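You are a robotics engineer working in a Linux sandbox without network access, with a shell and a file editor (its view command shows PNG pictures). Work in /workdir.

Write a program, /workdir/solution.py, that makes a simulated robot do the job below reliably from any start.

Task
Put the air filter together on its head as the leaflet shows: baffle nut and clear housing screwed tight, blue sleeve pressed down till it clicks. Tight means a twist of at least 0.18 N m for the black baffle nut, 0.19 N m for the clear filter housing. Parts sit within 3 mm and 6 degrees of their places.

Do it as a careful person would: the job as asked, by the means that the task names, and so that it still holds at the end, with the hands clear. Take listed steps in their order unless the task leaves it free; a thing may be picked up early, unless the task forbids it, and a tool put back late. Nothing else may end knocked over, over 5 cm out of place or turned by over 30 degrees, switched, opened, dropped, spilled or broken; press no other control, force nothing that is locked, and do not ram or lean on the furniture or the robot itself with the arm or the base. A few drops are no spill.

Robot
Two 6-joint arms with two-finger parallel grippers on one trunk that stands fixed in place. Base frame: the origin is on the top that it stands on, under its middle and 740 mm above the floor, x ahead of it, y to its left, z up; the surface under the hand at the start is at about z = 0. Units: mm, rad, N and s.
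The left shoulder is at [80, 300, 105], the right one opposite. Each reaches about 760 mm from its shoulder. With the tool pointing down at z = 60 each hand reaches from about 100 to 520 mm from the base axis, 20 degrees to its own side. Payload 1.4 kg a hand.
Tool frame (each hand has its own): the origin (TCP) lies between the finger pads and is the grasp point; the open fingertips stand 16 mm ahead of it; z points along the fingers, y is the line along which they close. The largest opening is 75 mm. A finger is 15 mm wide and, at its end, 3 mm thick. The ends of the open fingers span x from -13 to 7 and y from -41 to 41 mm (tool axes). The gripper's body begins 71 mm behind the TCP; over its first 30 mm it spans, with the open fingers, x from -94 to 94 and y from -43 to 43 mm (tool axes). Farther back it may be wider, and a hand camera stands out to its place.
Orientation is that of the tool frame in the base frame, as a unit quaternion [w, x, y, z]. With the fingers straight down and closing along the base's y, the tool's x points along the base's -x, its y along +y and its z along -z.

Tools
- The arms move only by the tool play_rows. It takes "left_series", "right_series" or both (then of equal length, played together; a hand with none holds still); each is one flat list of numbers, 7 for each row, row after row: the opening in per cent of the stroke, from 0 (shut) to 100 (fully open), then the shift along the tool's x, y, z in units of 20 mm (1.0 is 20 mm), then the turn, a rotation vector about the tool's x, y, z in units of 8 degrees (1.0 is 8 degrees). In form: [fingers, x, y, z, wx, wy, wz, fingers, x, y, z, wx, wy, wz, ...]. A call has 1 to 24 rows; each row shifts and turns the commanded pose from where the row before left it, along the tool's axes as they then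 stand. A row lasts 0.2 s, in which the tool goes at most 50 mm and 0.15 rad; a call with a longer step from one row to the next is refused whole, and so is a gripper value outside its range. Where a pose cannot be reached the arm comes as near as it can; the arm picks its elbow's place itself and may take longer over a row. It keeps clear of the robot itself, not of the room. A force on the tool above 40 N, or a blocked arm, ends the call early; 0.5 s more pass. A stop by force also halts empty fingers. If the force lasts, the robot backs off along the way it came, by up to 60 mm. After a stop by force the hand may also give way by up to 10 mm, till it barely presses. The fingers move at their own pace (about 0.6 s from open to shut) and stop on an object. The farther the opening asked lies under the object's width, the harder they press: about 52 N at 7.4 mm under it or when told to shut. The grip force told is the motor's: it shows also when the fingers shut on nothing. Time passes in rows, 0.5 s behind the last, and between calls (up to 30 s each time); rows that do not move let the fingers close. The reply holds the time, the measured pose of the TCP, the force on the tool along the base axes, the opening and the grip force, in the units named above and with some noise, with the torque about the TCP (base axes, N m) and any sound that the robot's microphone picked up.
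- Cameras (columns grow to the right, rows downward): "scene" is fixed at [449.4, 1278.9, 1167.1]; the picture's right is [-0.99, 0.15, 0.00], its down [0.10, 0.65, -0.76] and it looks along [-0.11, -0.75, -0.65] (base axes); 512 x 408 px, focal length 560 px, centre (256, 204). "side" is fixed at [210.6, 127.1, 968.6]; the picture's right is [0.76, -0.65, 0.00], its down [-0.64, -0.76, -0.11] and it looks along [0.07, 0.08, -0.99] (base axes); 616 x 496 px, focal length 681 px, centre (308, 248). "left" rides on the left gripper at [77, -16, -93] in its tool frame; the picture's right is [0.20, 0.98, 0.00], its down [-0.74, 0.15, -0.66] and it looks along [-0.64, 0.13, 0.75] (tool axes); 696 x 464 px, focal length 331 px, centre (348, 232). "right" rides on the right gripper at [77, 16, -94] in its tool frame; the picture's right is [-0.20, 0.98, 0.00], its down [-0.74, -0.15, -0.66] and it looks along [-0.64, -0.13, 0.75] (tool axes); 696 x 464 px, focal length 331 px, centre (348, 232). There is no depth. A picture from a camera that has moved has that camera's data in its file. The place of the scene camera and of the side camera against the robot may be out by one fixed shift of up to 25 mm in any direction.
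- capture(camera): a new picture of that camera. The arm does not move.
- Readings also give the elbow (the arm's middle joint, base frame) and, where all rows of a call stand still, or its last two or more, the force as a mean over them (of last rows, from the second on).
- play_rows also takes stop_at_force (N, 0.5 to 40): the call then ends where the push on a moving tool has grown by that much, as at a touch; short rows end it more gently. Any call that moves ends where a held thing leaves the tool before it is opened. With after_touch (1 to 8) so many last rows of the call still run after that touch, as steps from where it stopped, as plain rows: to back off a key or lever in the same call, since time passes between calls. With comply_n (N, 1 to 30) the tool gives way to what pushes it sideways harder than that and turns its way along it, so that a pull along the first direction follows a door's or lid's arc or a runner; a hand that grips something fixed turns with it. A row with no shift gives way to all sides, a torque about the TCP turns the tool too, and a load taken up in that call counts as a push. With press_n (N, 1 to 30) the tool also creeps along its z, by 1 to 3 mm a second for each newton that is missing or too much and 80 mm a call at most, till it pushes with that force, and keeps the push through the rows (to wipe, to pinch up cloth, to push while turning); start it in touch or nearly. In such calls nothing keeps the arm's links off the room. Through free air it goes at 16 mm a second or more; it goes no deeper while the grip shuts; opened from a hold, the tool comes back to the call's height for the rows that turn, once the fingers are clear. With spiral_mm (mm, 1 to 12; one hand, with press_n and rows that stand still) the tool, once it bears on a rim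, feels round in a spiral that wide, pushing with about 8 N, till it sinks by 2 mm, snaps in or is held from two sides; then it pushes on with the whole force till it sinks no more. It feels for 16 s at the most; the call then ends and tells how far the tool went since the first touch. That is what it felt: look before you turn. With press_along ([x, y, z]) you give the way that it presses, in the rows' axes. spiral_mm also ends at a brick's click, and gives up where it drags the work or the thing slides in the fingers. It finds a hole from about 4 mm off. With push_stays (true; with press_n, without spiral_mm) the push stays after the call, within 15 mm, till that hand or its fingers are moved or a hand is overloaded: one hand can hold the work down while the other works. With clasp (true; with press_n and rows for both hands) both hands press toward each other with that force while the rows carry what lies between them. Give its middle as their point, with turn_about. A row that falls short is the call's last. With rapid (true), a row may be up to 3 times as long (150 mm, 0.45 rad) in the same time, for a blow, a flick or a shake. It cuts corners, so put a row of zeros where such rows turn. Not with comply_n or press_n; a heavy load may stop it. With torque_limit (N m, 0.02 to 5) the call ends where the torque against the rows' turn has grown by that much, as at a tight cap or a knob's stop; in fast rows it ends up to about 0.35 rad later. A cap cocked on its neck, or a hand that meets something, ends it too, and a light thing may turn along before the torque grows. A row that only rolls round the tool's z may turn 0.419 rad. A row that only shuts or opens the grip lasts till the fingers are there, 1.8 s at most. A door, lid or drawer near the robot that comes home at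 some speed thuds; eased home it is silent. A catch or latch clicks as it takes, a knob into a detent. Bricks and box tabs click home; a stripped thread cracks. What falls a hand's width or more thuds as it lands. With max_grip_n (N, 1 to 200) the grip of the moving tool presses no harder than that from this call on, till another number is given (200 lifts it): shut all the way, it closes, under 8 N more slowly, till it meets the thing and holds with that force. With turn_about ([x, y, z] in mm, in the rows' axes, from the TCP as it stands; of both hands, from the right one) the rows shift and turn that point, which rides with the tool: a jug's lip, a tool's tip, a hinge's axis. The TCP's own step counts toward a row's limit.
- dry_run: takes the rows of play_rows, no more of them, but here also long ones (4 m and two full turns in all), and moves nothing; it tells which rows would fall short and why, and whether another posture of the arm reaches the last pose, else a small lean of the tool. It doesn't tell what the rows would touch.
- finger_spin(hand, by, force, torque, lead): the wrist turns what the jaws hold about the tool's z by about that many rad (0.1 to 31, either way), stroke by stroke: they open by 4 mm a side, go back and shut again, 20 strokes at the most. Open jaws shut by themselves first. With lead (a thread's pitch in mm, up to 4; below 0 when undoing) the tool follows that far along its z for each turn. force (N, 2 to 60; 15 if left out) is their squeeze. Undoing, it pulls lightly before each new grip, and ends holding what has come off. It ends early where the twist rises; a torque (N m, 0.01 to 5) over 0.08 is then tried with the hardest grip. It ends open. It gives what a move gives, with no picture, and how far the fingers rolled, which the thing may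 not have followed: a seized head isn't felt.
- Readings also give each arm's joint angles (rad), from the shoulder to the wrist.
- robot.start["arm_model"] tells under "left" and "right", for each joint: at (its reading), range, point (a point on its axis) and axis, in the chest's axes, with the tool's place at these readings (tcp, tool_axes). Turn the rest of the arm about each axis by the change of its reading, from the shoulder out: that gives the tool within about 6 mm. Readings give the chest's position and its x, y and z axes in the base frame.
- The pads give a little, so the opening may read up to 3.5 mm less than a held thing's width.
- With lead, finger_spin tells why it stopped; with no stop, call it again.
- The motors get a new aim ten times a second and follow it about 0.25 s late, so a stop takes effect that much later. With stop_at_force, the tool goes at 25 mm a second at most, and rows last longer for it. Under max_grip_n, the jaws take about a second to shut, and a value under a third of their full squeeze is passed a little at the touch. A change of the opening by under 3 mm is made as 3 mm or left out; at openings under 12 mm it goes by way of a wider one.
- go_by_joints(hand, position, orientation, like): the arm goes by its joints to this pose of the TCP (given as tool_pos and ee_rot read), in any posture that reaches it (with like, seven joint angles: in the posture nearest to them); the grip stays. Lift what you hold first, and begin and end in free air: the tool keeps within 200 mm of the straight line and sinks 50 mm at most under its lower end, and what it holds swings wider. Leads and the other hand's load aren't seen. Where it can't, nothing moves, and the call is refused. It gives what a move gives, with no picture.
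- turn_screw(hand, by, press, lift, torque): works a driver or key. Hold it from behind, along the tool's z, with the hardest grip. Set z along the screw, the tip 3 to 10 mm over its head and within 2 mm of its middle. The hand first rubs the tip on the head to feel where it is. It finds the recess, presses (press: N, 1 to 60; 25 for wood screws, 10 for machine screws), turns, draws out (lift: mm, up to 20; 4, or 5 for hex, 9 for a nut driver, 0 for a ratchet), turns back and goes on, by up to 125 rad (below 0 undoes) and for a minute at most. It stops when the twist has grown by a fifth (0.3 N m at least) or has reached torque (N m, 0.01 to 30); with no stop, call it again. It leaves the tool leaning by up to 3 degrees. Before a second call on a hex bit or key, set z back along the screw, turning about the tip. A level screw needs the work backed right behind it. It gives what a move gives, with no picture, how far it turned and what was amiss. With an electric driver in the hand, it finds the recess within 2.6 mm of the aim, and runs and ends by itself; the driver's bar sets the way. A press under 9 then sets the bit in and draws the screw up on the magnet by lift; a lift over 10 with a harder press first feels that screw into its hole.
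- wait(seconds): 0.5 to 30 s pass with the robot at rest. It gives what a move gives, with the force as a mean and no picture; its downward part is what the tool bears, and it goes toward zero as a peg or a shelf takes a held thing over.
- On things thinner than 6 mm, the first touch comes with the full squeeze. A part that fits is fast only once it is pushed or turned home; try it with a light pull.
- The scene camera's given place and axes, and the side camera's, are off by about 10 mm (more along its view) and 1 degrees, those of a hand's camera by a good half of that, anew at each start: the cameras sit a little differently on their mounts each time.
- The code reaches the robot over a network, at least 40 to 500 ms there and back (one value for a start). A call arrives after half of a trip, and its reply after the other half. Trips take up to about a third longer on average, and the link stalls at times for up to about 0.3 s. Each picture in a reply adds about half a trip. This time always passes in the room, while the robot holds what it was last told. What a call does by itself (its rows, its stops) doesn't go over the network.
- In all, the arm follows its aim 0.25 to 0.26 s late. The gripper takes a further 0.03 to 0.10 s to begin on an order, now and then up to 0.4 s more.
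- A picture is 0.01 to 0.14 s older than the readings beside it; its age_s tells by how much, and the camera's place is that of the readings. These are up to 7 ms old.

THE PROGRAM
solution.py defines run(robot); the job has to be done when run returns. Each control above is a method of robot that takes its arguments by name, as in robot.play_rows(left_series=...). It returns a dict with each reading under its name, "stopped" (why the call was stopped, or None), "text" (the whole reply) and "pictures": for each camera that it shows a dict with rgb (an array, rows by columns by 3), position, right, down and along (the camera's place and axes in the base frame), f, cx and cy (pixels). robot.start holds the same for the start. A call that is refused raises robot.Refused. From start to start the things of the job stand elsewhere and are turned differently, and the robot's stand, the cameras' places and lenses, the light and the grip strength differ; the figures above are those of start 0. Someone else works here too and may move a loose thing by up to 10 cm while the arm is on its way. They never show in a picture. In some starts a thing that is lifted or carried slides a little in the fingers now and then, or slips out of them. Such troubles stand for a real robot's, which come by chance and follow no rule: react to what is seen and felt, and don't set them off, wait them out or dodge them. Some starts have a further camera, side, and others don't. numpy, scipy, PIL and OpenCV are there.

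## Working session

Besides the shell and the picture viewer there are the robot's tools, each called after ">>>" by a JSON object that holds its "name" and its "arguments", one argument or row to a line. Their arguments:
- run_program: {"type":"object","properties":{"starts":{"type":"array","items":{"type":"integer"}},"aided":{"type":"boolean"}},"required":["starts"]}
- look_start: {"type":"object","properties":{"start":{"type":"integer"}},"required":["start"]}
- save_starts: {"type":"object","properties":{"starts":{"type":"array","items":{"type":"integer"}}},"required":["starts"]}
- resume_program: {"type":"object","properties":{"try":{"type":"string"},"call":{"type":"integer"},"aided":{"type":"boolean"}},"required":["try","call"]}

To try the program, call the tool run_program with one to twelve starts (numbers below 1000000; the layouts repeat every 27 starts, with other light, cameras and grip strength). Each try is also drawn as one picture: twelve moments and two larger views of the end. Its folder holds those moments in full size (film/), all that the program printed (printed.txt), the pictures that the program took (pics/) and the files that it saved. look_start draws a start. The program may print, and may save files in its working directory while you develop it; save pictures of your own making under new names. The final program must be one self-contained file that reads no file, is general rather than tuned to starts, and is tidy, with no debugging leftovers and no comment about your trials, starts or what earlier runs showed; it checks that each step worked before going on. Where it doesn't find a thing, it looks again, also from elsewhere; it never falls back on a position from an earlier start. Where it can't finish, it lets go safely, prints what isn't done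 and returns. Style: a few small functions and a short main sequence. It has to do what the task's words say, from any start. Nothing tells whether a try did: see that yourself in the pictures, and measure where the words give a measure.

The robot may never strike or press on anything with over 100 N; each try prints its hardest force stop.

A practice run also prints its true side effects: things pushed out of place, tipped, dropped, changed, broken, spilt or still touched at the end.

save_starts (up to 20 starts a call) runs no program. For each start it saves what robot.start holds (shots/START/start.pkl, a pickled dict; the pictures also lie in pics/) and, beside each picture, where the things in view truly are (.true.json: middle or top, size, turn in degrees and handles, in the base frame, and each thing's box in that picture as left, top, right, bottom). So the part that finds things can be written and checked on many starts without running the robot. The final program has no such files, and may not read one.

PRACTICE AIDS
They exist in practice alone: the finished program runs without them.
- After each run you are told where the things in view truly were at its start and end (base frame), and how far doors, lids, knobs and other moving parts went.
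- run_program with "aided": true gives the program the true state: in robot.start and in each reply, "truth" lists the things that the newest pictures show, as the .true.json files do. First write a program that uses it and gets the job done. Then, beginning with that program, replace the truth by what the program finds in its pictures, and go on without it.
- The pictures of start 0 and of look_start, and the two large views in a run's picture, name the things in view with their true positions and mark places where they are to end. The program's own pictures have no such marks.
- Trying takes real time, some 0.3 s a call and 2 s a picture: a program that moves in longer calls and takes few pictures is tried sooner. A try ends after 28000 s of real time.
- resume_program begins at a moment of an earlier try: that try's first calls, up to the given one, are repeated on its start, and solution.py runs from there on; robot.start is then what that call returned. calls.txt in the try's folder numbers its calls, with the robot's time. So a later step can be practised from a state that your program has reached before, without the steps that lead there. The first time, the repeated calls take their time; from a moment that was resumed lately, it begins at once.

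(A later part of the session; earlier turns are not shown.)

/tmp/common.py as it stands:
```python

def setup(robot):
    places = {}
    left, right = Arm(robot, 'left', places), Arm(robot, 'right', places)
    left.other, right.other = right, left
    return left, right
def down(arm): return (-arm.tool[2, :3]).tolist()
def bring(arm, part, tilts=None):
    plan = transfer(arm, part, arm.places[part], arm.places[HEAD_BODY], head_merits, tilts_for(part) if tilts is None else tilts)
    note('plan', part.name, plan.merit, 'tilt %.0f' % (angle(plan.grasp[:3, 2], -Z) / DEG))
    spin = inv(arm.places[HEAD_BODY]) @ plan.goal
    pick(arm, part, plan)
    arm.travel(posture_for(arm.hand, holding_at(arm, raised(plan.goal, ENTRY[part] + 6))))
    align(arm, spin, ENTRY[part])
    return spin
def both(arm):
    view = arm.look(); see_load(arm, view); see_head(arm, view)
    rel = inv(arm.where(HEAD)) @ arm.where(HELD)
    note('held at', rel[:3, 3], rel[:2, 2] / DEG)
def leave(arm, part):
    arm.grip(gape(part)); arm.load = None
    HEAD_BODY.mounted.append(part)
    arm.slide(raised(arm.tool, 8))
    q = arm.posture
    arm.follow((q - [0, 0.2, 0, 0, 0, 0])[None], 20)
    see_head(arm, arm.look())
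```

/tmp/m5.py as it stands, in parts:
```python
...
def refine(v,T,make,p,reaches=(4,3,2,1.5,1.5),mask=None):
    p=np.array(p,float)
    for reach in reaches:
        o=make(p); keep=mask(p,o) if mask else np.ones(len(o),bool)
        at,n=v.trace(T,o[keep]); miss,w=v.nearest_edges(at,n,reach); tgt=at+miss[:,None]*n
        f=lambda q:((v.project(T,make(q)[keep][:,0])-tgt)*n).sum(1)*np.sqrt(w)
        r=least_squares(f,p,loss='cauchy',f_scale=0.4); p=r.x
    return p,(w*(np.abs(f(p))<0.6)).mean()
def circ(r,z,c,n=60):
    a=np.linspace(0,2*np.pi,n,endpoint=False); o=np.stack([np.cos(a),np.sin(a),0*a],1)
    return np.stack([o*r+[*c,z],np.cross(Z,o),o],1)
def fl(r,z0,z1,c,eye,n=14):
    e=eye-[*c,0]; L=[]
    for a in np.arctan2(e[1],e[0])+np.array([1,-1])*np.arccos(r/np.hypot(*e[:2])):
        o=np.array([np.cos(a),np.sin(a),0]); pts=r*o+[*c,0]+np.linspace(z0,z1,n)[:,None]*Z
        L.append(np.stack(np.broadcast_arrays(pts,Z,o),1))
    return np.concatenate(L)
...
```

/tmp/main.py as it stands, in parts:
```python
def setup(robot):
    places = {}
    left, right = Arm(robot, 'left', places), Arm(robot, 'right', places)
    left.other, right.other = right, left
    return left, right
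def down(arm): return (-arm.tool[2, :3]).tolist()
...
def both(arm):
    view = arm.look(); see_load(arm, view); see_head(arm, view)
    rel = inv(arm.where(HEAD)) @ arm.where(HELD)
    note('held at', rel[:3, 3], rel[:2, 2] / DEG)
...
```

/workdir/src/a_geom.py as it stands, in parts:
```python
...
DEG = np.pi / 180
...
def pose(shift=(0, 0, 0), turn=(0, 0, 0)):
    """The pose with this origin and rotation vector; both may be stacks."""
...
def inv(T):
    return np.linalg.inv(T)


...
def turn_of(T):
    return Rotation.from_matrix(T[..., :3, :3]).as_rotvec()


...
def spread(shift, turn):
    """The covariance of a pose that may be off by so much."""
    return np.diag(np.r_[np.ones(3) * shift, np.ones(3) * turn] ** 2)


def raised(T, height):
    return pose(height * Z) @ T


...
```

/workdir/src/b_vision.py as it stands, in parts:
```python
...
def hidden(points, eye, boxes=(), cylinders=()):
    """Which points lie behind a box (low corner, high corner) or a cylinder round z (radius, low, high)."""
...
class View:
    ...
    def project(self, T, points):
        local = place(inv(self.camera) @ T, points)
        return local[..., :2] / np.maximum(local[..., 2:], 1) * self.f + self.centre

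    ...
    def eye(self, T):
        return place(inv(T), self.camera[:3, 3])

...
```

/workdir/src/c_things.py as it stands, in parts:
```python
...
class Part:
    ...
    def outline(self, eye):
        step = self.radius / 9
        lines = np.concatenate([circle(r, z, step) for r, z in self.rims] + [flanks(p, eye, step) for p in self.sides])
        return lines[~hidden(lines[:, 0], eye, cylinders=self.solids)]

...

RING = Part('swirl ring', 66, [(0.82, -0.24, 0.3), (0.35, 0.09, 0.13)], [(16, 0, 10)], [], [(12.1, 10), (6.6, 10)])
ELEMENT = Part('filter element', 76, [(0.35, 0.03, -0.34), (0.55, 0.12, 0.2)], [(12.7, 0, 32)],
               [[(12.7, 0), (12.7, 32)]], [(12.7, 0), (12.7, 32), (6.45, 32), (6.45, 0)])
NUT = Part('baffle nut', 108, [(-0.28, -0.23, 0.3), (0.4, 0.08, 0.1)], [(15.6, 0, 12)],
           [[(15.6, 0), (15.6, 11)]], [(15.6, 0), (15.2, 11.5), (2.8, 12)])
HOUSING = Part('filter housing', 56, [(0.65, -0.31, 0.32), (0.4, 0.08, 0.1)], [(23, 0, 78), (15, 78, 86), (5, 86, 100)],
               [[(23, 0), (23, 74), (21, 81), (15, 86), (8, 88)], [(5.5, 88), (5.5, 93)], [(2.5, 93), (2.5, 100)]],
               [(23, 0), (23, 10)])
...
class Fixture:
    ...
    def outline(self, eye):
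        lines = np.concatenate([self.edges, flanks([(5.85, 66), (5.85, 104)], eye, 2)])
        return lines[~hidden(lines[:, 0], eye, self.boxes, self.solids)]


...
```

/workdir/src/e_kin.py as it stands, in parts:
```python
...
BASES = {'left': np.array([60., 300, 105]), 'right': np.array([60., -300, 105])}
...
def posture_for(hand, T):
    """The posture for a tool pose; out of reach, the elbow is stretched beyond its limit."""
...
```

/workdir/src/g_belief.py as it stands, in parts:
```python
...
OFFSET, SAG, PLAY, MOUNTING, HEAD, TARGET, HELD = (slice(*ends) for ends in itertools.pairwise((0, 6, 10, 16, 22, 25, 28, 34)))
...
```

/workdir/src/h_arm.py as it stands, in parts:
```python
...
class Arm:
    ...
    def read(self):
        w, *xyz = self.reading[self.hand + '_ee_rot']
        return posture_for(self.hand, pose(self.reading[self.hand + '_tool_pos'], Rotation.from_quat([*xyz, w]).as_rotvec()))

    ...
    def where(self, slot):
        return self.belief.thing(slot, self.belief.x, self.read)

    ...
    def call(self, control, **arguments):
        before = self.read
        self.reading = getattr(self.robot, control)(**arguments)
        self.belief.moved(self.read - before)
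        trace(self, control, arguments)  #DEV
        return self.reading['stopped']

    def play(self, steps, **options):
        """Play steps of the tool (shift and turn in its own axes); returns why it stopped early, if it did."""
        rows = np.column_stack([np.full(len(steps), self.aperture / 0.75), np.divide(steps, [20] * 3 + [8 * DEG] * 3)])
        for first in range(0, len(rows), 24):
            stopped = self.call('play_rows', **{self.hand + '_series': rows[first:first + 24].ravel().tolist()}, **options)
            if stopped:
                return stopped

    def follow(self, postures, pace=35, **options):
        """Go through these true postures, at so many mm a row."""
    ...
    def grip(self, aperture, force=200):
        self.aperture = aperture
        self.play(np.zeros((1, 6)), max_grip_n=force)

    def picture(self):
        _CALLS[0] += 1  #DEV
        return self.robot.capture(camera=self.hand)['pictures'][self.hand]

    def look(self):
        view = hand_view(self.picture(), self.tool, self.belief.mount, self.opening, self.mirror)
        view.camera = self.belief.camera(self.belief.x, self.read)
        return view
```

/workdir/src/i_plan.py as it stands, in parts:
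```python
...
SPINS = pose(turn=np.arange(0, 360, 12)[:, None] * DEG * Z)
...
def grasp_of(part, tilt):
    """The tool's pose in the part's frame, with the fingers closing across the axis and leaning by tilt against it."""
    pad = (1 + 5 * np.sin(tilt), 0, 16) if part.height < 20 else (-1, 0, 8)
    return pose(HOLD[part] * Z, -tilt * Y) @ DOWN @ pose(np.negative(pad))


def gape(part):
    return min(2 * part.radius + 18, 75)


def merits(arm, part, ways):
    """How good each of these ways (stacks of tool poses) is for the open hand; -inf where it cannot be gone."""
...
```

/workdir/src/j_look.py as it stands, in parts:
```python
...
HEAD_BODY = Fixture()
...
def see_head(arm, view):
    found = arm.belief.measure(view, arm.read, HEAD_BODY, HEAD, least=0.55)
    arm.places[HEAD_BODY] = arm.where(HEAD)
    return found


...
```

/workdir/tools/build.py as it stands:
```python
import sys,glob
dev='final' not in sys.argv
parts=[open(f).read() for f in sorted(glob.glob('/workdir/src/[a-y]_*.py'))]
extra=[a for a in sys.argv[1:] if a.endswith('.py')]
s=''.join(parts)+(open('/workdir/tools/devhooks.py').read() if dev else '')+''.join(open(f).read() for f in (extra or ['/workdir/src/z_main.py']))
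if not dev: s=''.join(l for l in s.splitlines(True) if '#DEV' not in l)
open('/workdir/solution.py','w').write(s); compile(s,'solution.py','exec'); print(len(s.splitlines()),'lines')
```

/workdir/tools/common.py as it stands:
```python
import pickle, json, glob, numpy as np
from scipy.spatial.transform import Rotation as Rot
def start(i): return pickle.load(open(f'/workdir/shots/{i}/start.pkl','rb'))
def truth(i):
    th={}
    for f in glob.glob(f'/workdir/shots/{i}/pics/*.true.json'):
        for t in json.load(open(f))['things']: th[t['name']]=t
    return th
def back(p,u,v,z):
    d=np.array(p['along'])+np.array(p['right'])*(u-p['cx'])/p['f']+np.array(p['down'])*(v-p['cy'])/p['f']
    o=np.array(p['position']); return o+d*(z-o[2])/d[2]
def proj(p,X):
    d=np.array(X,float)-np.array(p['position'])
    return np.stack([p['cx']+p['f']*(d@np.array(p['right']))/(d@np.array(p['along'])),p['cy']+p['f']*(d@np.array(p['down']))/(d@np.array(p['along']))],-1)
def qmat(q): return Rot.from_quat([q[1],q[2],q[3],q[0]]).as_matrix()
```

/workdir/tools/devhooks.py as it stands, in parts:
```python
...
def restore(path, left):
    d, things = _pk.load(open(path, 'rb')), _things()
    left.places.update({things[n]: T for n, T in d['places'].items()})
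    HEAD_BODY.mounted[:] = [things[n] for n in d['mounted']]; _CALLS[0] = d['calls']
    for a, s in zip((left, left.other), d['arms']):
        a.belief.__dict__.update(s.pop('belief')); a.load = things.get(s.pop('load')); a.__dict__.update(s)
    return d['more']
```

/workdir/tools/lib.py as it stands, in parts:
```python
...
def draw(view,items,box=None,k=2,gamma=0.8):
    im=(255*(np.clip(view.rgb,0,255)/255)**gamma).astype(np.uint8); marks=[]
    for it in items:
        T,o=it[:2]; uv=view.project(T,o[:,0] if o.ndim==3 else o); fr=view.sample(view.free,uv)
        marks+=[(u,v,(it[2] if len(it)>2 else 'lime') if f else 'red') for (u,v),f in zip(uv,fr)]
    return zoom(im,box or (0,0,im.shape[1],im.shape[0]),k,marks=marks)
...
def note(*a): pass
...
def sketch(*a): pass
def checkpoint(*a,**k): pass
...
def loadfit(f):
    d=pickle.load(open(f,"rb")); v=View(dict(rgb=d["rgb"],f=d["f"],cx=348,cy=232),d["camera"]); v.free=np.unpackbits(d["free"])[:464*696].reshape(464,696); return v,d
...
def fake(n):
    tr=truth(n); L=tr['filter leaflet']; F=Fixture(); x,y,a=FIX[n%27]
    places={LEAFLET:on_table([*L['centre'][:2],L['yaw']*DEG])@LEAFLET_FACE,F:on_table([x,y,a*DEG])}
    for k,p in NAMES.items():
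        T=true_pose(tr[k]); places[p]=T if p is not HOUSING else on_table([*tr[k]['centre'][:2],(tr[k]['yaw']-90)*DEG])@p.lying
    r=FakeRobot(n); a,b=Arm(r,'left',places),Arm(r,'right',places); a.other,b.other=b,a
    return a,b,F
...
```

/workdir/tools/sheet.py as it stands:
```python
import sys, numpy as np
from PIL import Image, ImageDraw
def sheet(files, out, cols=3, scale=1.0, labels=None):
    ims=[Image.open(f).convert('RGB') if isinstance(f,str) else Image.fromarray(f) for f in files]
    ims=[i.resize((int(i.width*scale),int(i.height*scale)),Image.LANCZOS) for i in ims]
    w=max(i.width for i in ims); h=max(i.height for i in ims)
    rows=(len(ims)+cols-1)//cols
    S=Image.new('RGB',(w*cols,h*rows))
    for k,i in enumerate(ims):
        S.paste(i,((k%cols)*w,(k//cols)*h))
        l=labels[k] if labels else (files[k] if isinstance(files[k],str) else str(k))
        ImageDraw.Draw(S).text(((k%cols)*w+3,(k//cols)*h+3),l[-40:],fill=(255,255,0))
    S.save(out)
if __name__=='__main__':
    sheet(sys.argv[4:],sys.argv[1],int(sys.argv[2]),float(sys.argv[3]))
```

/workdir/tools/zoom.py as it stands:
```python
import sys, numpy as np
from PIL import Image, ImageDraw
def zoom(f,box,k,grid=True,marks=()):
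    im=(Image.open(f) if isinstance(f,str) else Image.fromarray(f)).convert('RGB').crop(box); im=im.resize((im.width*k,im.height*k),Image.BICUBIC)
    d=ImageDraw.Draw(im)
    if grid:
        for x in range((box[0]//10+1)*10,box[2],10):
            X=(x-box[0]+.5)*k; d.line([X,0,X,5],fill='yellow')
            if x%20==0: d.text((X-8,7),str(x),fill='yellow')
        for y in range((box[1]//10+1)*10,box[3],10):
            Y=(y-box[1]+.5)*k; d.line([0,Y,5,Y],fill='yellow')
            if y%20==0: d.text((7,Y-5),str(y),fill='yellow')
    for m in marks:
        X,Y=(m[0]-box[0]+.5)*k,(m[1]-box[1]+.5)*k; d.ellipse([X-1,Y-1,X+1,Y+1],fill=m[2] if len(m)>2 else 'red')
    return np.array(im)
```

View /workdir/view/a.png

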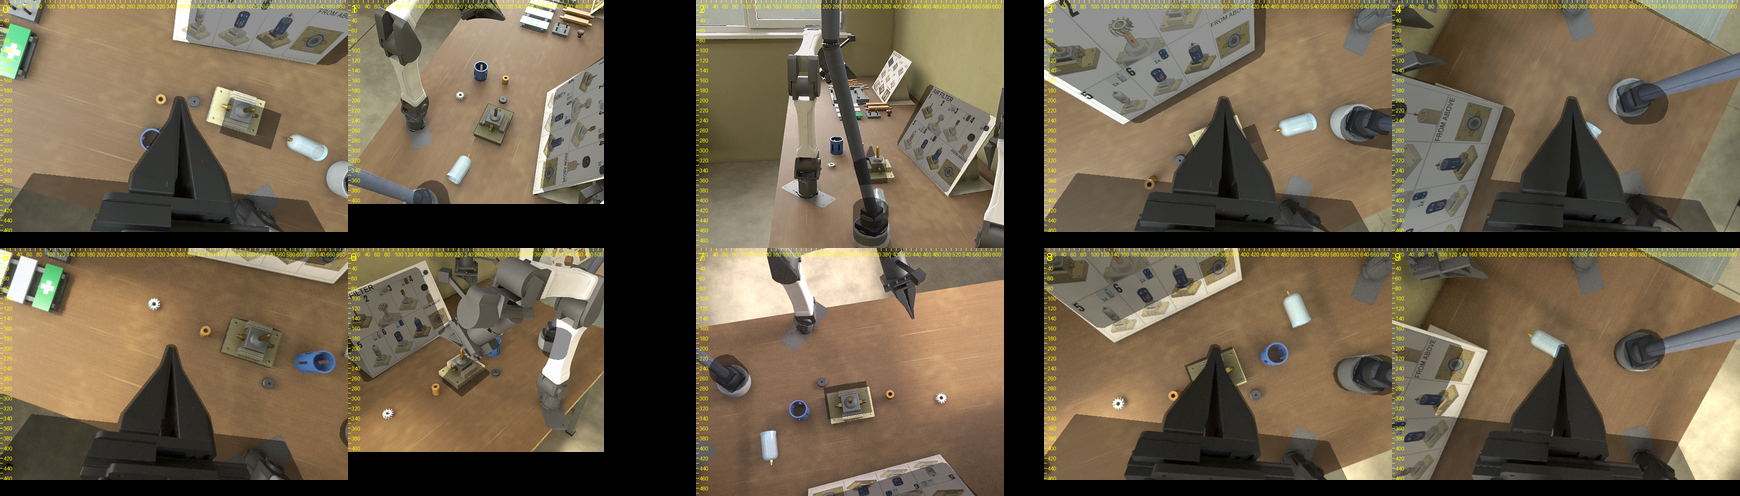

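```bash
cd /workdir && python3 tools/build.py /tmp/main.py
```

```text
1084 lines
```

>>> {"name": "run_program", "arguments": {
  "starts": [3]
}}

```text
start 3: the program ran to its end; ended at 169 s after 110 calls; force stops 0; side effects: wt baffle is still touched; picture: runs/013_start3/film.png
truly, at the start (base frame, mm): white swirl ring middle [560.0, 381.0, 5.0], turned 166.0 degrees; bronze filter element middle [255.0, -129.0, 16.0], turned 67.0 degrees; black baffle nut middle [236.0, 301.0, 6.0], turned 148.0 degrees; clear filter housing middle [234.0, 169.0, 23.0], turned 154.0 degrees; blue guard sleeve middle [400.0, 44.0, 31.0], turned 19.0 degrees; filter leaflet middle [619.0, -14.0, 133.0], turned -143.0 degrees
truly, at the end (base frame, mm): white swirl ring middle [358.0, 157.0, 71.0], turned 122.0 degrees; bronze filter element middle [359.0, 158.0, 92.0], turned 98.0 degrees; black baffle nut middle [360.0, 157.0, 127.0], turned 1.0 degrees; clear filter housing middle [234.0, 169.0, 23.0], turned 154.0 degrees; blue guard sleeve middle [400.0, 44.0, 31.0], turned 19.0 degrees; filter leaflet middle [619.0, -14.0, 133.0], turned -143.0 degrees
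```

```bash
cd /workdir && cat > tools/lg <<'E'
#!/bin/bash
# lg [dir] [from-pattern] : show a log compactly
d=${1:-$(ls -d /workdir/runs/* | tail -1)}; [ "$d" = . ] && d=$(ls -d /workdir/runs/* | tail -1)
echo $d; sed -n "/${2:-CHECKPOINT survey}/,\$p" $d/log.txt | sed -E 's/ +/ /g; s/\[ /[/g; s/ \]/]/g; s/play_r/p/; s/measure (filter|swirl|baffle|guard) /m /' | cut -c1-${W:-210}
E
chmod +x tools/lg; tools/lg
```

```text
/workdir/runs/013_start3
CHECKPOINT survey call 25
plan swirl ring -3.578214831292236 tilt 22
#26 t=56 l p1 max_grip_n=200 [326.4 186.9 178.4] F 0.8 -1.8 1.3 M 0.0 0.05 0.05 op 49.9 0.2 
travel left [-0.15 0.62 1.13 1.01 1.59 0.06] 2 short 0
#27 t=61 l p21 [525.7 372.6 99.1] F -7.3 -0.4 -2.3 M 0.02 0.04 -0.07 op 49.9 0.0 
hover swirl ring 0.83
 m ring share 0.83 [-2.7 -0.72 -2.46 -0.05 0.36 -0.02] chi 1
 off by [1.33 -0. 0.]
#29 t=64 l p5 [552.4 374.5 44.4] F -4.0 0.2 0.8 M 0.03 0.06 -0.04 op 49.9 0.1 
#30 t=65 l p1 [551.5 376.1 42.5] F 2.0 -0.3 0.0 M -0.02 0.03 -0.03 op 49.9 0.1 
#31 t=66 l p1 [551.9 376.1 44.7] F 4.8 1.4 -0.2 M 0.01 -0.01 -0.05 op 49.9 0.1 
 m ring share 0.88 [-0.56 0.66 -0.54 0.03 0.04 0.02] chi 0
#33 t=68 l p2 [556.1 377.6 30.3] F -0.5 -0.3 0.3 M -0.02 0.1 -0.03 op 49.9 0.0 
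#34 t=70 l p1 [557.3 377.6 23.3] F 8.2 0.8 0.0 M -0.01 0.07 0.03 op 49.9 0.1 
#35 t=71 l p1 [559.4 378.5 28.1] F -7.0 -1.2 -0.6 M 0.01 -0.06 0.08 op 49.9 0.0 
 m ring share 0.86 [-1.15 0.43 -0.76 0.03 0.13 0.03] chi 1
 at [563.23 379.36 5.]
#37 t=73 l p1 [559.6 378.7 20.3] F -0.7 -0.8 1.9 M -0.02 0.04 0.02 op 49.9 0.0 
#38 t=74 l p1 [559. 378.6 18.7] F 2.3 0.0 3.2 M 0.09 0.09 0.02 op 49.9 0.1 
#39 t=75 l p1 [559. 378.5 18.7] F 0.6 -0.7 3.0 M 0.04 0.09 0.07 op 49.9 0.0 
#40 t=77 l p1 max_grip_n=40 [559.8 378. 18.7] F 3.7 1.4 4.5 M -0.04 0.07 0.02 op 32.5 38.0 
#41 t=78 l p1 [559.9 378.5 25.3] F -1.8 -0.4 -2.0 M 0.02 -0.04 -0.01 op 32.5 37.6 
#42 t=80 l p4 [529. 373.7 96.9] F 3.9 0.5 -2.0 M -0.03 0.0 0.03 op 32.5 37.4 
 m ring share 0.62 [-0.08 0.23 -0.07 -0.04 -0.43 0.01] chi 0
travel left [0.45 0.05 1.7 1.02 1.56 -0.03] 4 short 0
#44 t=84 l p10 [357.6 154.8 145.6] rel [-1.4 -1.2 126.9] F 3.7 -1.3 1.1 M 0.02 0.04 0.01 op 32.5 37.8 
 m ring share 0.70 [0.07 0.03 -0.01 0.03 -0.19 -0.] chi 0
 m head share 0.79 [-0.6 -0.36 0.33 -0.13 0.19 0.04] chi 1
align miss [0.78 -1.34 6.52 -0.14 -0.06 0.29]
#46 t=86 l p1 [357.2 156.5 139.2] rel [-0.5 0.3 120.4] F 4.1 -2.7 2.4 M 0.0 0.1 0.02 op 32.5 38.1 
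#47 t=87 l p1 [357.9 157.6 138.8] rel [0.8 0.5 120.] F 0.6 -0.6 -0.5 M 0.03 0.07 0.03 op 32.5 38.0 
#48 t=88 l p1 [357.7 157.2 138.9] rel [0.4 0.5 120.1] F 2.6 -1.4 0.7 M 0.01 0.02 0.06 op 32.5 37.7 
 m ring share 0.65 [0.04 -0.02 0.03 -0.03 -0.04 0.] chi 0
 m head share 0.78 [0.5 0.51 -0.22 0.05 0.13 0.06] chi 1
align miss [-0.09 -0.08 0.28 -0.13 0.02 -0.33]
CHECKPOINT over_ring call 49
#50 t=90 l p1 press_n=3 [357.8 156. 138.] rel [-0.7 -0.6 119.2] F 1.3 -0.7 2.2 M 0.04 0.03 0.01 op 32.5 37.7 
 m ring share 0.61 [0.05 -0.02 0.05 -0.04 -0.03 0.] chi 0
 m head share 0.78 [-0.58 -0.39 0.12 -0.04 0.1 -0.] chi 1
held at [-0.41 -0.38 119.09] [0.02 0.1]
#52 t=92 l p1 max_grip_n=200 [358. 156.3 138.2] rel [-0.2 -0.6 119.4] F 3.6 -1.2 1.7 M 0.02 0.03 -0.03 op 50.4 0.2 
#53 t=93 l p1 [359.7 155.3 145.6] F -3.9 2.9 -3.3 M -0.02 -0.02 0.04 op 50.4 0.0 
#54 t=95 l p4 [346.2 161.2 208.1] F 1.6 -0.7 1.8 M 0.05 -0.01 -0.02 op 50.4 0.1 
 m head share 0.53 [-0.75 0.48 -0.23 0.08 0.06 -0.02] chi 0
CHECKPOINT after_ring call 55
plan filter element -2.620030447214386 tilt 22
#56 t=97 l p1 max_grip_n=200 [346.1 161.7 208.1] F 2.5 -1.6 2.6 M 0.04 -0.04 0.02 op 43.4 0.0 
travel left [1.16 0.47 1.33 0.97 1.61 0.1] 2 short 0
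#57 t=100 l p9 [238.6 -101.1 107.6] F -0.8 1.6 0.1 M 0.05 0.0 0.02 op 43.4 0.0 
hover filter element 0.67
 m element share 0.74 [0.37 -0.08 3.09 -0.67 -0.23 0.02] chi 3
 off by [-1.4 3.21 0.]
#59 t=103 l p4 [248.3 -118.1 54.7] F -1.8 3.1 0.8 M 0.07 0.02 0.0 op 43.4 0.1 
#60 t=104 l p1 [249. -117.4 52.] F 0.0 1.8 0.3 M -0.03 0.02 -0.01 op 43.4 0.2 
#61 t=105 l p1 [248.1 -116.7 51.8] F -1.0 1.8 -1.4 M 0.01 -0.05 0.01 op 43.4 0.0 
 m element share 0.61 [-0.12 -2.61 2.4 -0.54 -0.05 -0.03] chi 2
#63 t=107 l p2 [250.5 -123.2 35.9] F -3.2 6.8 -0.8 M -0.02 0.0 -0.02 op 43.4 0.1 
#64 t=108 l p1 [252.6 -124.4 34.9] F -1.8 0.8 0.6 M 0.05 -0.02 0.04 op 43.4 0.1 
 m element share 0.62 [0.13 -0.66 0.87 -0.2 -0.09 0.] chi 0
 at [254.85 -129.58 16.]
#66 t=110 l p1 [252.9 -126.5 27.4] F -1.4 4.2 0.2 M 0.03 0.01 0.0 op 43.4 0.1 
#67 t=112 l p1 max_grip_n=40 [253.1 -127.2 25.5] F 1.1 -4.8 0.7 M 0.08 -0.04 0.01 op 25.2 37.6 
#68 t=113 l p1 [253.2 -127.1 33.4] F -2.0 4.4 -2.8 M -0.04 -0.05 0.04 op 25.2 37.9 
#69 t=115 l p4 [238.6 -99.9 105.8] F -0.2 3.0 -3.2 M -0.05 -0.07 -0.04 op 25.2 38.1 
 m element share 0.76 [0.15 0.16 1.07 -0.19 0.03 0.01] chi 1
travel left [0.45 0.04 1.69 1.03 1.56 -0.03] 4 short 0
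#71 t=119 l p10 [353.5 155. 151.8] rel [-4.6 2.4 127.1] F 3.1 -1.7 1.6 M 0.02 0.05 0.06 op 25.2 37.9 
 m element share 0.70 [0.06 0.05 -0.1 -0.1 0.22 0.] chi 0
 m head share 0.81 [-0.51 0.25 -0.87 0.08 0.15 0.07] chi 1
align miss [-3.46 -3.38 7.84 -0.1 0.11 0.31]
#73 t=121 l p1 [358.4 158.5 146.1] rel [1.6 1.3 121.4] F -1.2 -0.6 1.3 M 0.01 0.03 0.03 op 25.2 37.6 
#74 t=122 l p1 [357.9 156.6 145.2] rel [-0.2 0.3 120.5] F -0.2 -0.5 -0.5 M 0.03 0.01 0.01 op 25.2 37.5 
#75 t=123 l p1 [358.6 156.9 143.9] rel [0.5 0. 119.2] F -2.5 0.7 -1.3 M 0.06 0.05 0.03 op 25.2 36.7 
 m element share 0.69 [0.03 0.04 -0.04 -0.08 0.1 0.] chi 0
 m head share 0.77 [0.1 0.55 -0.05 0.04 0.03 0.14] chi 0
align miss [0.52 0.26 -0.79 -0.09 0.03 -0.12]
CHECKPOINT over_element call 76
#77 t=125 l p1 press_n=3 [358.9 155.9 143.7] rel [-0. -1. 119.] F 0.7 -0.7 0.4 M 0.05 0.02 0.08 op 25.2 37.9 
 m element share 0.68 [0.02 0.01 -0.03 -0.05 0.05 0.] chi 0
 m head share 0.79 [-0.36 -0.2 0.1 0.02 -0.01 -0.1] chi 1
held at [0.2 -0.87 118.92] [0.08 -0.04]
#79 t=127 l p1 max_grip_n=200 [359.2 155.7 143.5] rel [0.1 -1.4 118.7] F 1.3 -0.4 1.1 M 0.05 0.05 0.06 op 43.2 0.0 
#80 t=128 l p1 [361.2 154.6 151.5] F -3.3 1.7 -2.6 M -0.03 -0.05 -0.01 op 43.2 0.0 
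#81 t=130 l p4 [346.5 160.9 211.3] F 0.9 -0.9 -0.2 M 0.04 0.01 0.04 op 43.2 0.0 
 m head share 0.24 [0.02 1.12 -0.55 0.17 0.02 0.04] chi 0
CHECKPOINT after_element call 82
plan baffle nut -2.9739011963184767 tilt 0
#83 t=132 l p1 max_grip_n=200 [346.3 160. 211.7] F -1.4 0.3 -2.8 M -0.02 -0.06 -0.02 op 49.1 0.0 
travel left [-0.05 -0.19 2.08 1.25 1.57 0.16] 2 short 0
#84 t=135 l p8 [239.8 302.2 102.] F 0.2 -1.2 2.0 M -0.04 -0.02 -0.02 op 49.1 0.0 
hover baffle nut 0.54
 m nut share 0.52 [0.04 -0.28 -0.4 0.01 0.11 -0.] chi 0
 off by [1.93 -0.77 0.]
#86 t=138 l p4 [238.7 301.4 48.4] F -0.2 1.1 2.6 M -0.04 0.01 -0.05 op 49.1 0.0 
#87 t=139 l p1 [240.4 300. 46.2] F -0.7 2.2 0.9 M -0.04 0.02 -0.04 op 49.1 0.1 
 m nut share 0.49 [-1.58 -0.23 0.12 -0.04 0.11 -0.] chi 0
#89 t=141 l p2 [238.8 300.9 26.8] F 0.5 -0.6 0.9 M 0.01 0.02 0.04 op 49.1 0.0 
 m nut share 0.48 [-0.45 0.34 -0.13 0.03 0.09 -0.01] chi 0
 at [238.55 300.52 6.]
#91 t=143 l p1 [239.5 301. 17.7] F -1.9 -0.5 0.3 M 0.01 0.02 0.08 op 49.1 0.0 
#92 t=144 l p1 [239.8 300.5 17.7] F 0.3 1.0 -0.6 M -0.01 0.0 0.0 op 49.1 0.1 
#93 t=145 l p1 [239.9 300.7 18.1] F 0.6 -0.2 -1.7 M -0.01 -0.03 0.0 op 49.1 0.1 
#94 t=147 l p1 max_grip_n=40 [240.7 300.8 18.6] F -0.1 -0.8 0.4 M 0.01 -0.04 -0.02 op 30.4 37.1 
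#95 t=148 l p1 [240.4 300.7 29.] F 0.0 -0.2 -1.5 M -0.02 -0.02 0.01 op 30.4 37.0 
#96 t=150 l p3 [239.1 300.7 102.9] F -0.7 -0.5 -2.2 M 0.02 -0.02 0.03 op 30.4 36.9 
 m nut share 0.54 [-0.07 -0.03 -1.23 -0.01 0.73 -0.] chi 1
travel left [0.58 0.19 1.53 1.42 1.56 -1.79] 4 short 0
#98 t=156 l p23 [359.3 153.1 145.8] rel [-0.8 -0.3 126.2] F -3.6 2.8 -3.4 M -0.01 -0.01 0.07 op 30.4 37.4 
 m nut share 0.54 [-0. -0.03 -0.15 0.02 0.02 -0.] chi 0
 m head share 0.77 [0.03 -0.3 -1.54 -0.09 -0.16 0.08] chi 3
align miss [0.76 0.05 7.56 -0.16 -0.03 0.41]
#100 t=158 l p1 [360.1 154.2 140.1] rel [0.6 -0.4 120.5] F 1.9 -1.6 2.2 M 0.04 0.03 0.04 op 30.4 37.0 
#101 t=159 l p1 [359.3 153.4 138.6] rel [-0.3 -0.4 119.] F 2.9 -2.0 1.7 M 0.0 0.02 0.01 op 30.4 36.8 
#102 t=160 l p1 [359.6 154.7 139.2] rel [0.7 0.2 119.6] F 3.5 -1.9 0.9 M 0.04 0.03 0.03 op 30.4 37.3 
 m nut share 0.49 [0.02 -0. -0.03 0.03 0.19 0.] chi 0
 m head share 0.78 [0.96 -1.37 0.58 -0.39 -0.19 0.05] chi 2
align miss [-0.12 -0.95 -1.04 -0.14 0.11 0.01]
#104 t=162 l p1 [358.9 154.5 138.8] rel [0.1 0.6 119.3] F 0.3 0.1 -1.5 M -0.03 -0.02 0.01 op 30.4 37.8 
#105 t=164 l p1 [360.1 154.4 140.8] rel [0.9 -0.4 121.2] F -1.6 0.7 -1.2 M 0.03 -0.07 0.05 op 30.4 37.3 
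#106 t=165 l p1 [360.1 154.5 140.4] rel [0.9 -0.4 120.8] F 2.0 -1.3 0.8 M 0.05 0.0 0.04 op 30.4 37.8 
 m nut share 0.54 [-0.03 -0.01 -0.03 0.02 0.05 0.] chi 0
 m head share 0.78 [0.34 -0.32 0.17 -0.16 -0.11 -0.02] chi 1
align miss [-0.75 0.31 0.65 0.23 -0.07 0.12]
#108 t=167 l p1 [357.9 154.5 138.6] rel [-0.6 1.1 119.] F 4.6 -2.8 1.9 M 0.04 0.01 0.03 op 30.4 37.5 
#109 t=168 l p1 [359.9 154.1 140.4] rel [0.5 -0.6 120.8] F -2.5 1.7 -2.1 M 0.04 -0.03 0.03 op 30.4 37.4 
#110 t=169 l p1 [359.2 153.6 140.6] rel [-0.4 -0.5 121.] F 1.2 -0.7 -0.9 M 0.05 -0.02 0.02 op 30.4 36.8 
CHECKPOINT over_nut call 110
```

```bash
cd /workdir && ls runs/013_start3/fits | grep -E "nut.pkl|element.pkl" | tr '\n' ' '; cat > /tmp/m9.py <<'E'
exec(open('/workdir/tools/lib.py').read())
ims=[]
fs=sorted(glob.glob('runs/013_start3/fits/*nut.pkl'))[1:]
for f in (fs[0],fs[2],fs[3],fs[-1]):
    v,d=loadfit(f); T=d['pose']; c=v.project(T,np.array([[0,0,6.]]))[0]; r=55
    ims.append(draw(v,[(T,NUT.outline(v.eye(T)))],(int(c[0]-r),int(c[1]-r),int(c[0]+r),int(c[1]+r)),6,0.5))
sheet(ims,'view/a.png',2)
E
python3 /tmp/m9.py
```

```text
025_007_element.pkl 025_008_nut.pkl 058_022_element.pkl 062_023_element.pkl 065_024_element.pkl 070_025_element.pkl 072_026_element.pkl 076_028_element.pkl 078_030_element.pkl 085_033_nut.pkl 088_034_nut.pkl 090_035_nut.pkl 097_036_nut.pkl 099_037_nut.pkl 103_039_nut.pkl 107_041_nut.pkl 
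```

View /workdir/view/a.png

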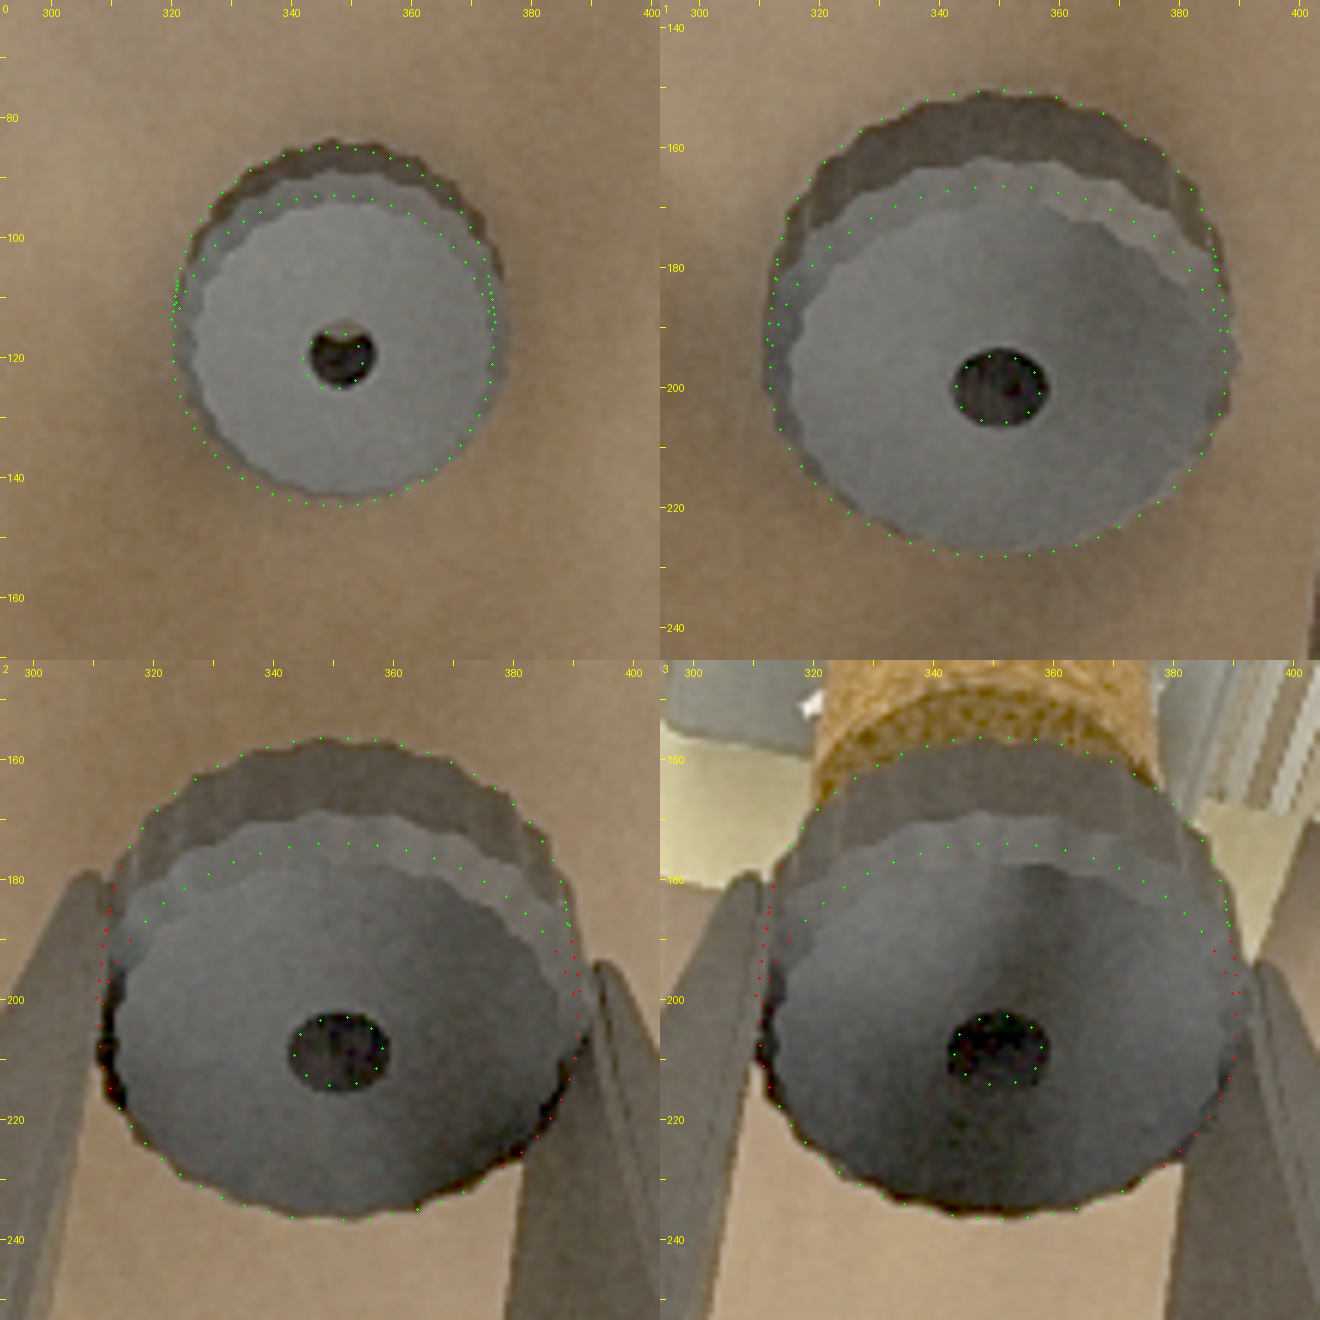

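```bash
cd /workdir && cat > /tmp/m10.py <<'E'
__name__='x'
exec(open('/tmp/m5.py').read())
def dims(part,files,make,p0,vis):
    for f in files:
        v,d=loadfit(f); T=d['pose']; eye=v.eye(T)
        mk=lambda p:make(p,eye)
        p,q=refine(v,T,mk,p0,(4,3,2,1.5,1.5),mask=lambda p,o:~hidden(o[:,0]-[*p[:2],0],eye-[*p[:2],0],cylinders=vis(p)))
        print(f[-19:],p,'%.2f'%q,'z',T[2,3].round(1),'eye',eye)
fs=sorted(glob.glob('runs/013_start3/fits/*nut.pkl'))[1:]
dims(NUT,fs[:5],lambda p,eye:np.concatenate([circ(p[2],0,p[:2]),circ(p[2],p[3],p[:2]),circ(p[4],12,p[:2]),circ(p[5],12,p[:2],30)]),[0,0,15.6,9,14,3],lambda p:[(p[2],0,p[3]),(p[4],p[3],12)])
fs=sorted(glob.glob('runs/013_start3/fits/*element.pkl'))[1:]
dims(ELEMENT,fs[:5],lambda p,eye:np.concatenate([circ(p[2],p[4],p[:2]),circ(p[3],p[4],p[:2]),circ(p[2],0,p[:2]),fl(p[2],2,p[4]-2,p[:2],eye)]),[0,0,12.7,6.45,32],lambda p:[(p[2],0,p[4])])
fs=sorted(glob.glob('runs/013_start3/fits/*ring.pkl'))[1:]
dims(RING,fs[:5],lambda p,eye:np.concatenate([circ(p[2],10,p[:2]),circ(p[3],10,p[:2])]),[0,0,12.1,6.6],lambda p:[])
E
python3 /tmp/m10.py
```

```text
its/085_033_nut.pkl [-0.88  0.58 15.97 10.16 13.99  3.12] 0.82 z -0.4 eye [-72.24 -30.57 194.64]
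its/088_034_nut.pkl [-0.01 -0.22 15.59  8.87 14.    3.21] 0.69 z 0.1 eye [-69.79 -33.62 138.59]
its/090_035_nut.pkl [-0.07  0.12 15.68  9.18 13.99  3.21] 0.68 z -0.1 eye [-71.39 -33.19 119.44]
its/097_036_nut.pkl [ 0.21  0.05 15.74  8.84 14.38  3.29] 0.56 z 83.1 eye [-76.84 -16.93 111.37]
its/099_037_nut.pkl [ 0.38  0.1  15.95  9.08 14.4   3.41] 0.45 z 126.1 eye [-76.86 -16.86 111.47]
058_022_element.pkl [ 0.32 -0.66 13.07  6.3  31.17] 0.85 z 3.1 eye [-84.4  113.5  163.36]
062_023_element.pkl [ 0.55 -0.39 13.16  6.35 31.38] 0.69 z 2.4 eye [-74.9   97.72 107.89]
065_024_element.pkl [ 0.39 -0.25 12.98  6.89 31.91] 0.63 z 0.9 eye [-70.45  89.78  90.8 ]
070_025_element.pkl [ 0.15 -0.01 12.78  6.88 31.94] 0.53 z 81.4 eye [-109.62  -17.32   81.37]
072_026_element.pkl [ 0.57 -0.06 13.12  6.25 31.37] 0.55 z 127.0 eye [-109.99  -17.48   81.05]
ts/028_011_ring.pkl [-0.02 -0.14 12.02  6.26] 0.89 z -2.5 eye [-138.85  -44.33  158.31]
ts/032_012_ring.pkl [-0.05 -0.11 12.17  6.39] 0.84 z -0.5 eye [-112.87  -41.8   101.45]
ts/036_013_ring.pkl [-0.03  0.   12.18  6.37] 0.80 z -0.8 eye [-104.14  -39.72   85.34]
ts/043_014_ring.pkl [-0.05 -0.01 12.16  6.25] 0.71 z 78.2 eye [-109.32  -17.01   76.73]
ts/045_015_ring.pkl [-0.09 -0.02 12.13  6.27] 0.76 z 126.9 eye [-109.14  -16.99   77.1 ]
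```

```bash
cd /workdir && python3 - <<'E'
s=open('src/c_things.py').read()
s=s.replace("[(12.1, 10), (6.6, 10)]","[(12.15, 10), (6.3, 10)]").replace("[(16, 0, 10)]","[(16.5, 0, 10)]")
s=s.replace("""[(12.7, 0, 32)],
               [[(12.7, 0), (12.7, 32)]], [(12.7, 0), (12.7, 32), (6.45, 32), (6.45, 0)])""","""[(13, 0, 32)],
               [[(13, 0), (13, 32)]], [(13, 0.3), (13, 31.7), (6.3, 31.8), (6.3, 0.2)])""")
s=s.replace("""[(15.6, 0, 12)],
           [[(15.6, 0), (15.6, 11)]], [(15.6, 0), (15.2, 11.5), (2.8, 12)])""","""[(15.7, 0, 9), (14, 9, 12)],
           [[(15.7, 0), (15.7, 9)]], [(15.7, 0), (15.7, 9), (14, 12), (3.2, 12)])""")
open('src/c_things.py','w').write(s)
E
cat /tmp/common.py > /tmp/main.py; cat >> /tmp/main.py <<'E'
def run(robot):
    arm, right = setup(robot)
    spin = restore('/workdir/runs/013_start3/ck_over_nut.pkl', arm)['spin']
    both(arm)
    arm.play(np.zeros((10, 6)), press_n=3, press_along=down(arm))
    both(arm)
    arm.play(np.zeros((10, 6)), press_n=5, press_along=down(arm))
    both(arm)
    checkpoint('on_nut', arm, spin=spin)
    for k in range(3):
        arm.call('finger_spin', hand='left', by=12, lead=1.0, torque=0.25)
        arm.picture()
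E
python3 tools/build.py /tmp/main.py
```

```text
1083 lines
```

>>> {"name": "resume_program", "arguments": {
  "try": "013_start3",
  "call": 110
}}

```text
start 3: the program ran to its end; ended at 261 s after 11 calls; force stops 0; side effects: wt baffle is still touched; picture: runs/014_start3/film.png
truly, at the start (base frame, mm): white swirl ring middle [560.0, 381.0, 5.0], turned 166.0 degrees; bronze filter element middle [255.0, -129.0, 16.0], turned 67.0 degrees; black baffle nut middle [236.0, 301.0, 6.0], turned 148.0 degrees; clear filter housing middle [234.0, 169.0, 23.0], turned 154.0 degrees; blue guard sleeve middle [400.0, 44.0, 31.0], turned 19.0 degrees; filter leaflet middle [619.0, -14.0, 133.0], turned -143.0 degrees
truly, at the end (base frame, mm): white swirl ring middle [358.0, 157.0, 71.0], turned 122.0 degrees; bronze filter element middle [359.0, 158.0, 92.0], turned 98.0 degrees; black baffle nut middle [359.0, 158.0, 119.0], turned -8.0 degrees; clear filter housing middle [234.0, 169.0, 23.0], turned 154.0 degrees; blue guard sleeve middle [400.0, 44.0, 31.0], turned 19.0 degrees; filter leaflet middle [619.0, -14.0, 133.0], turned -143.0 degrees
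```

```bash
cd /workdir && W=600 tools/lg . .
```

```text
/workdir/runs/014_start3
 m nut share 0.54 [0.12 0.07 0.07 0.02 -0.29 -0.] chi 0
 m head share 0.81 [-1.05 0.12 -0.33 -0.03 0.03 -0.09] chi 2
held at [0.34 -0.97 121.21] [0.22 0.29]
#112 t=173 l p10 press_n=3 [359. 154.7 132.3] rel [0.3 0.3 112.8] F 2.2 -1.6 7.4 M -0.03 0.06 0.05 op 30.4 37.3 
 m nut share 0.61 [0.07 0.02 0.17 0. 0.03 0.] chi 0
 m head share 0.80 [-0.14 -0.24 -0.48 -0.1 -0.07 -0.1] chi 1
held at [0.51 0.53 113.31] [0.18 -0.05]
#114 t=177 l p10 press_n=5 [358.9 155. 132.6] rel [0.6 0.5 113.2] F 0.5 -0.1 6.0 M -0.02 0.18 0.05 op 30.4 37.1 
 m nut share 0.64 [0.04 0.01 0.14 0.02 -0.01 0.] chi 0
 m head share 0.78 [-0.01 -0.08 -0.17 -0.08 -0.04 0.] chi 0
held at [0.63 0.57 113.37] [0.13 0.1]
CHECKPOINT on_nut call 115
#116 t=203 l finger0 by=12 lead=1.0 torque=0.25 [354. 151.2 131.5] rel [-5.4 0.9 112.1] F 0.5 2.8 0.2 M -0.21 -0.02 -0.04 op 30.2 14.1 the arm has no room for the strokes {'fingers rolled': 0.052, 'strokes': 3}
 TEXT fingers rolled: 0.052 | strokes: 3 | stopped: the arm has no room for the strokes
#118 t=229 l finger0 by=12 lead=1.0 torque=0.25 [350.3 149.5 130.5] rel [-9. 2.4 111.1] F -1.3 3.9 -0.2 M -0.16 -0.06 0.0 op 28.6 13.0 the arm has no room for the strokes {'fingers rolled': 0.052, 'strokes': 3}
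 TEXT fingers rolled: 0.052 | strokes: 3 | stopped: the arm has no room for the strokes
#120 t=260 l finger0 by=12 lead=1.0 torque=0.25 [340.4 145.8 125.5] rel [-18.9 6.9 106.1] F 1.3 -0.9 1.4 M 0.0 0.02 -0.01 op 0.0 27.3 the grip shut on nothing {'fingers rolled': 0.035, 'strokes': 2}
 TEXT fingers rolled: 0.035 | strokes: 2 | stopped: the grip shut on nothing
```

```bash
cd /workdir && head -3 runs/014_start3/calls.txt; tail -3 runs/014_start3/calls.txt; cat > /tmp/m11.py <<'E'
exec(open('/workdir/tools/lib.py').read())
def longest(ok):
    ok2=np.r_[ok,ok]; best=0;run=0
    for v in ok2:
        run=run+1 if v else 0; best=max(best,run)
    return min(best,len(ok))
for n in (0,1,3,4,5,9,15,21,24,25,26):
    a,b,F=fake(n); 
    for p in (RING,ELEMENT): F.mounted.append(p); del a.places[p]
    del a.places[NUT]
    line=f'{n:2d} r={np.hypot(*(a.places[F][:2,3]-BASES["left"][:2])):.0f}'
    for part,z,tilts in ((NUT,104,(0,7,15,22,30,45)),(HOUSING,56,(0,7,15,22,30,45,65))):
        if part is HOUSING: F.mounted.append(NUT); del a.places[HOUSING]
        line+=' | '
        for t in tilts:
            ways=(raised(a.places[F],z)@SPINS@grasp_of(part,t*DEG))[:,None]
            m=merits(a,part,ways); line+=f' {t}:{(longest(m>-np.inf)-1)*12}'
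    print(line)
E
python3 /tmp/m11.py
```

```text
1 1.8 s play_rows
2 2.9 s play_rows
3 3.4 s capture
119 229.8 s capture
120 260.5 s finger_spin
121 261.0 s capture
 0 r=272 |  0:228 7:228 15:216 22:204 30:180 45:156 |  0:228 7:228 15:216 22:204 30:192 45:156 65:48
 1 r=285 |  0:228 7:228 15:216 22:204 30:180 45:156 |  0:228 7:228 15:216 22:204 30:180 45:156 65:96
 3 r=332 |  0:240 7:216 15:216 22:192 30:180 45:168 |  0:240 7:216 15:216 22:192 30:192 45:168 65:144
 4 r=331 |  0:228 7:228 15:216 22:192 30:180 45:156 |  0:228 7:228 15:216 22:204 30:180 45:168 65:48
 5 r=305 |  0:240 7:228 15:216 22:204 30:180 45:156 |  0:228 7:228 15:216 22:204 30:192 45:168 65:132
 9 r=327 |  0:228 7:228 15:216 22:192 30:180 45:156 |  0:228 7:228 15:216 22:204 30:180 45:168 65:144
15 r=300 |  0:228 7:228 15:216 22:204 30:180 45:156 |  0:228 7:228 15:216 22:204 30:192 45:168 65:132
21 r=280 |  0:228 7:228 15:216 22:204 30:180 45:156 |  0:228 7:228 15:216 22:204 30:180 45:156 65:132
24 r=341 |  0:228 7:228 15:204 22:204 30:180 45:156 |  0:228 7:228 15:204 22:204 30:180 45:156 65:132
25 r=334 |  0:228 7:228 15:216 22:192 30:180 45:156 |  0:228 7:228 15:216 22:204 30:180 45:156 65:144
26 r=447 |  0:-12 7:-12 15:120 22:132 30:144 45:144 |  0:-12 7:-12 15:132 22:144 30:144 45:144 65:96
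```

```bash
cd /workdir && cat >> /tmp/common.py <<'E'
def arc(centre, tool, turn):
    return centre @ pose(turn=np.linspace(0, turn, 21)[1:, None] * Z) @ inv(centre) @ tool
def height_of(arm, part, guess):
    view = arm.look(); see_head(arm, view)
    prior = raised(arm.where(HEAD), guess)
    fit = view.fit(prior, part.outline, prior, spread((0.7, 0.7, 4), 0.5 * DEG))
    sketch(view, part, prior, fit)
    note('  HEIGHT', (inv(arm.where(HEAD)) @ fit.pose)[:3, 3], '%.2f' % fit.share)
def stroke_of(arm, part, height, tilt):
    tools = raised(arm.where(HEAD), height) @ SPINS @ grasp_of(part, tilt)
    ok = merits(arm, part, tools[:, None]) > -np.inf
    runs = [np.argmin(np.roll(ok, -k - 1)[::-1]) for k in range(len(ok))]
    k = int(np.argmax(runs))
    return tools[k], (runs[k] - 2) * 12 * DEG
E
cat /tmp/common.py > /tmp/main.py; cat >> /tmp/main.py <<'E'
def run(robot):
    arm, right = setup(robot)
    restore('/workdir/runs/014_start3/ck_on_nut.pkl', arm)
    arm.grip(gape(NUT)); arm.load = None
    first, length = stroke_of(arm, NUT, 107, 0)
    note('stroke', length / DEG)
    head = arm.where(HEAD)
    HEAD_BODY.mounted.append(NUT)
    for k in range(5):
        head = arm.where(HEAD)
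        back = turn_of(inv(arm.tool) @ first)[2] * -1 % (2 * np.pi)
        arm.follow(posture_for('left', arc(head, head @ pose(turn=-back * Z) @ inv(head) @ first, back)))
        height_of(arm, NUT, 111)
        arm.grip(0, 30)
        stopped = arm.follow(posture_for('left', arc(head, arm.tool, -length)), torque_limit=0.12)
        arm.play(np.zeros((3, 6)))
        if stopped: break
        arm.grip(gape(NUT))
    checkpoint('turned', arm)
E
python3 tools/build.py /tmp/main.py
```

```text
1104 lines
```

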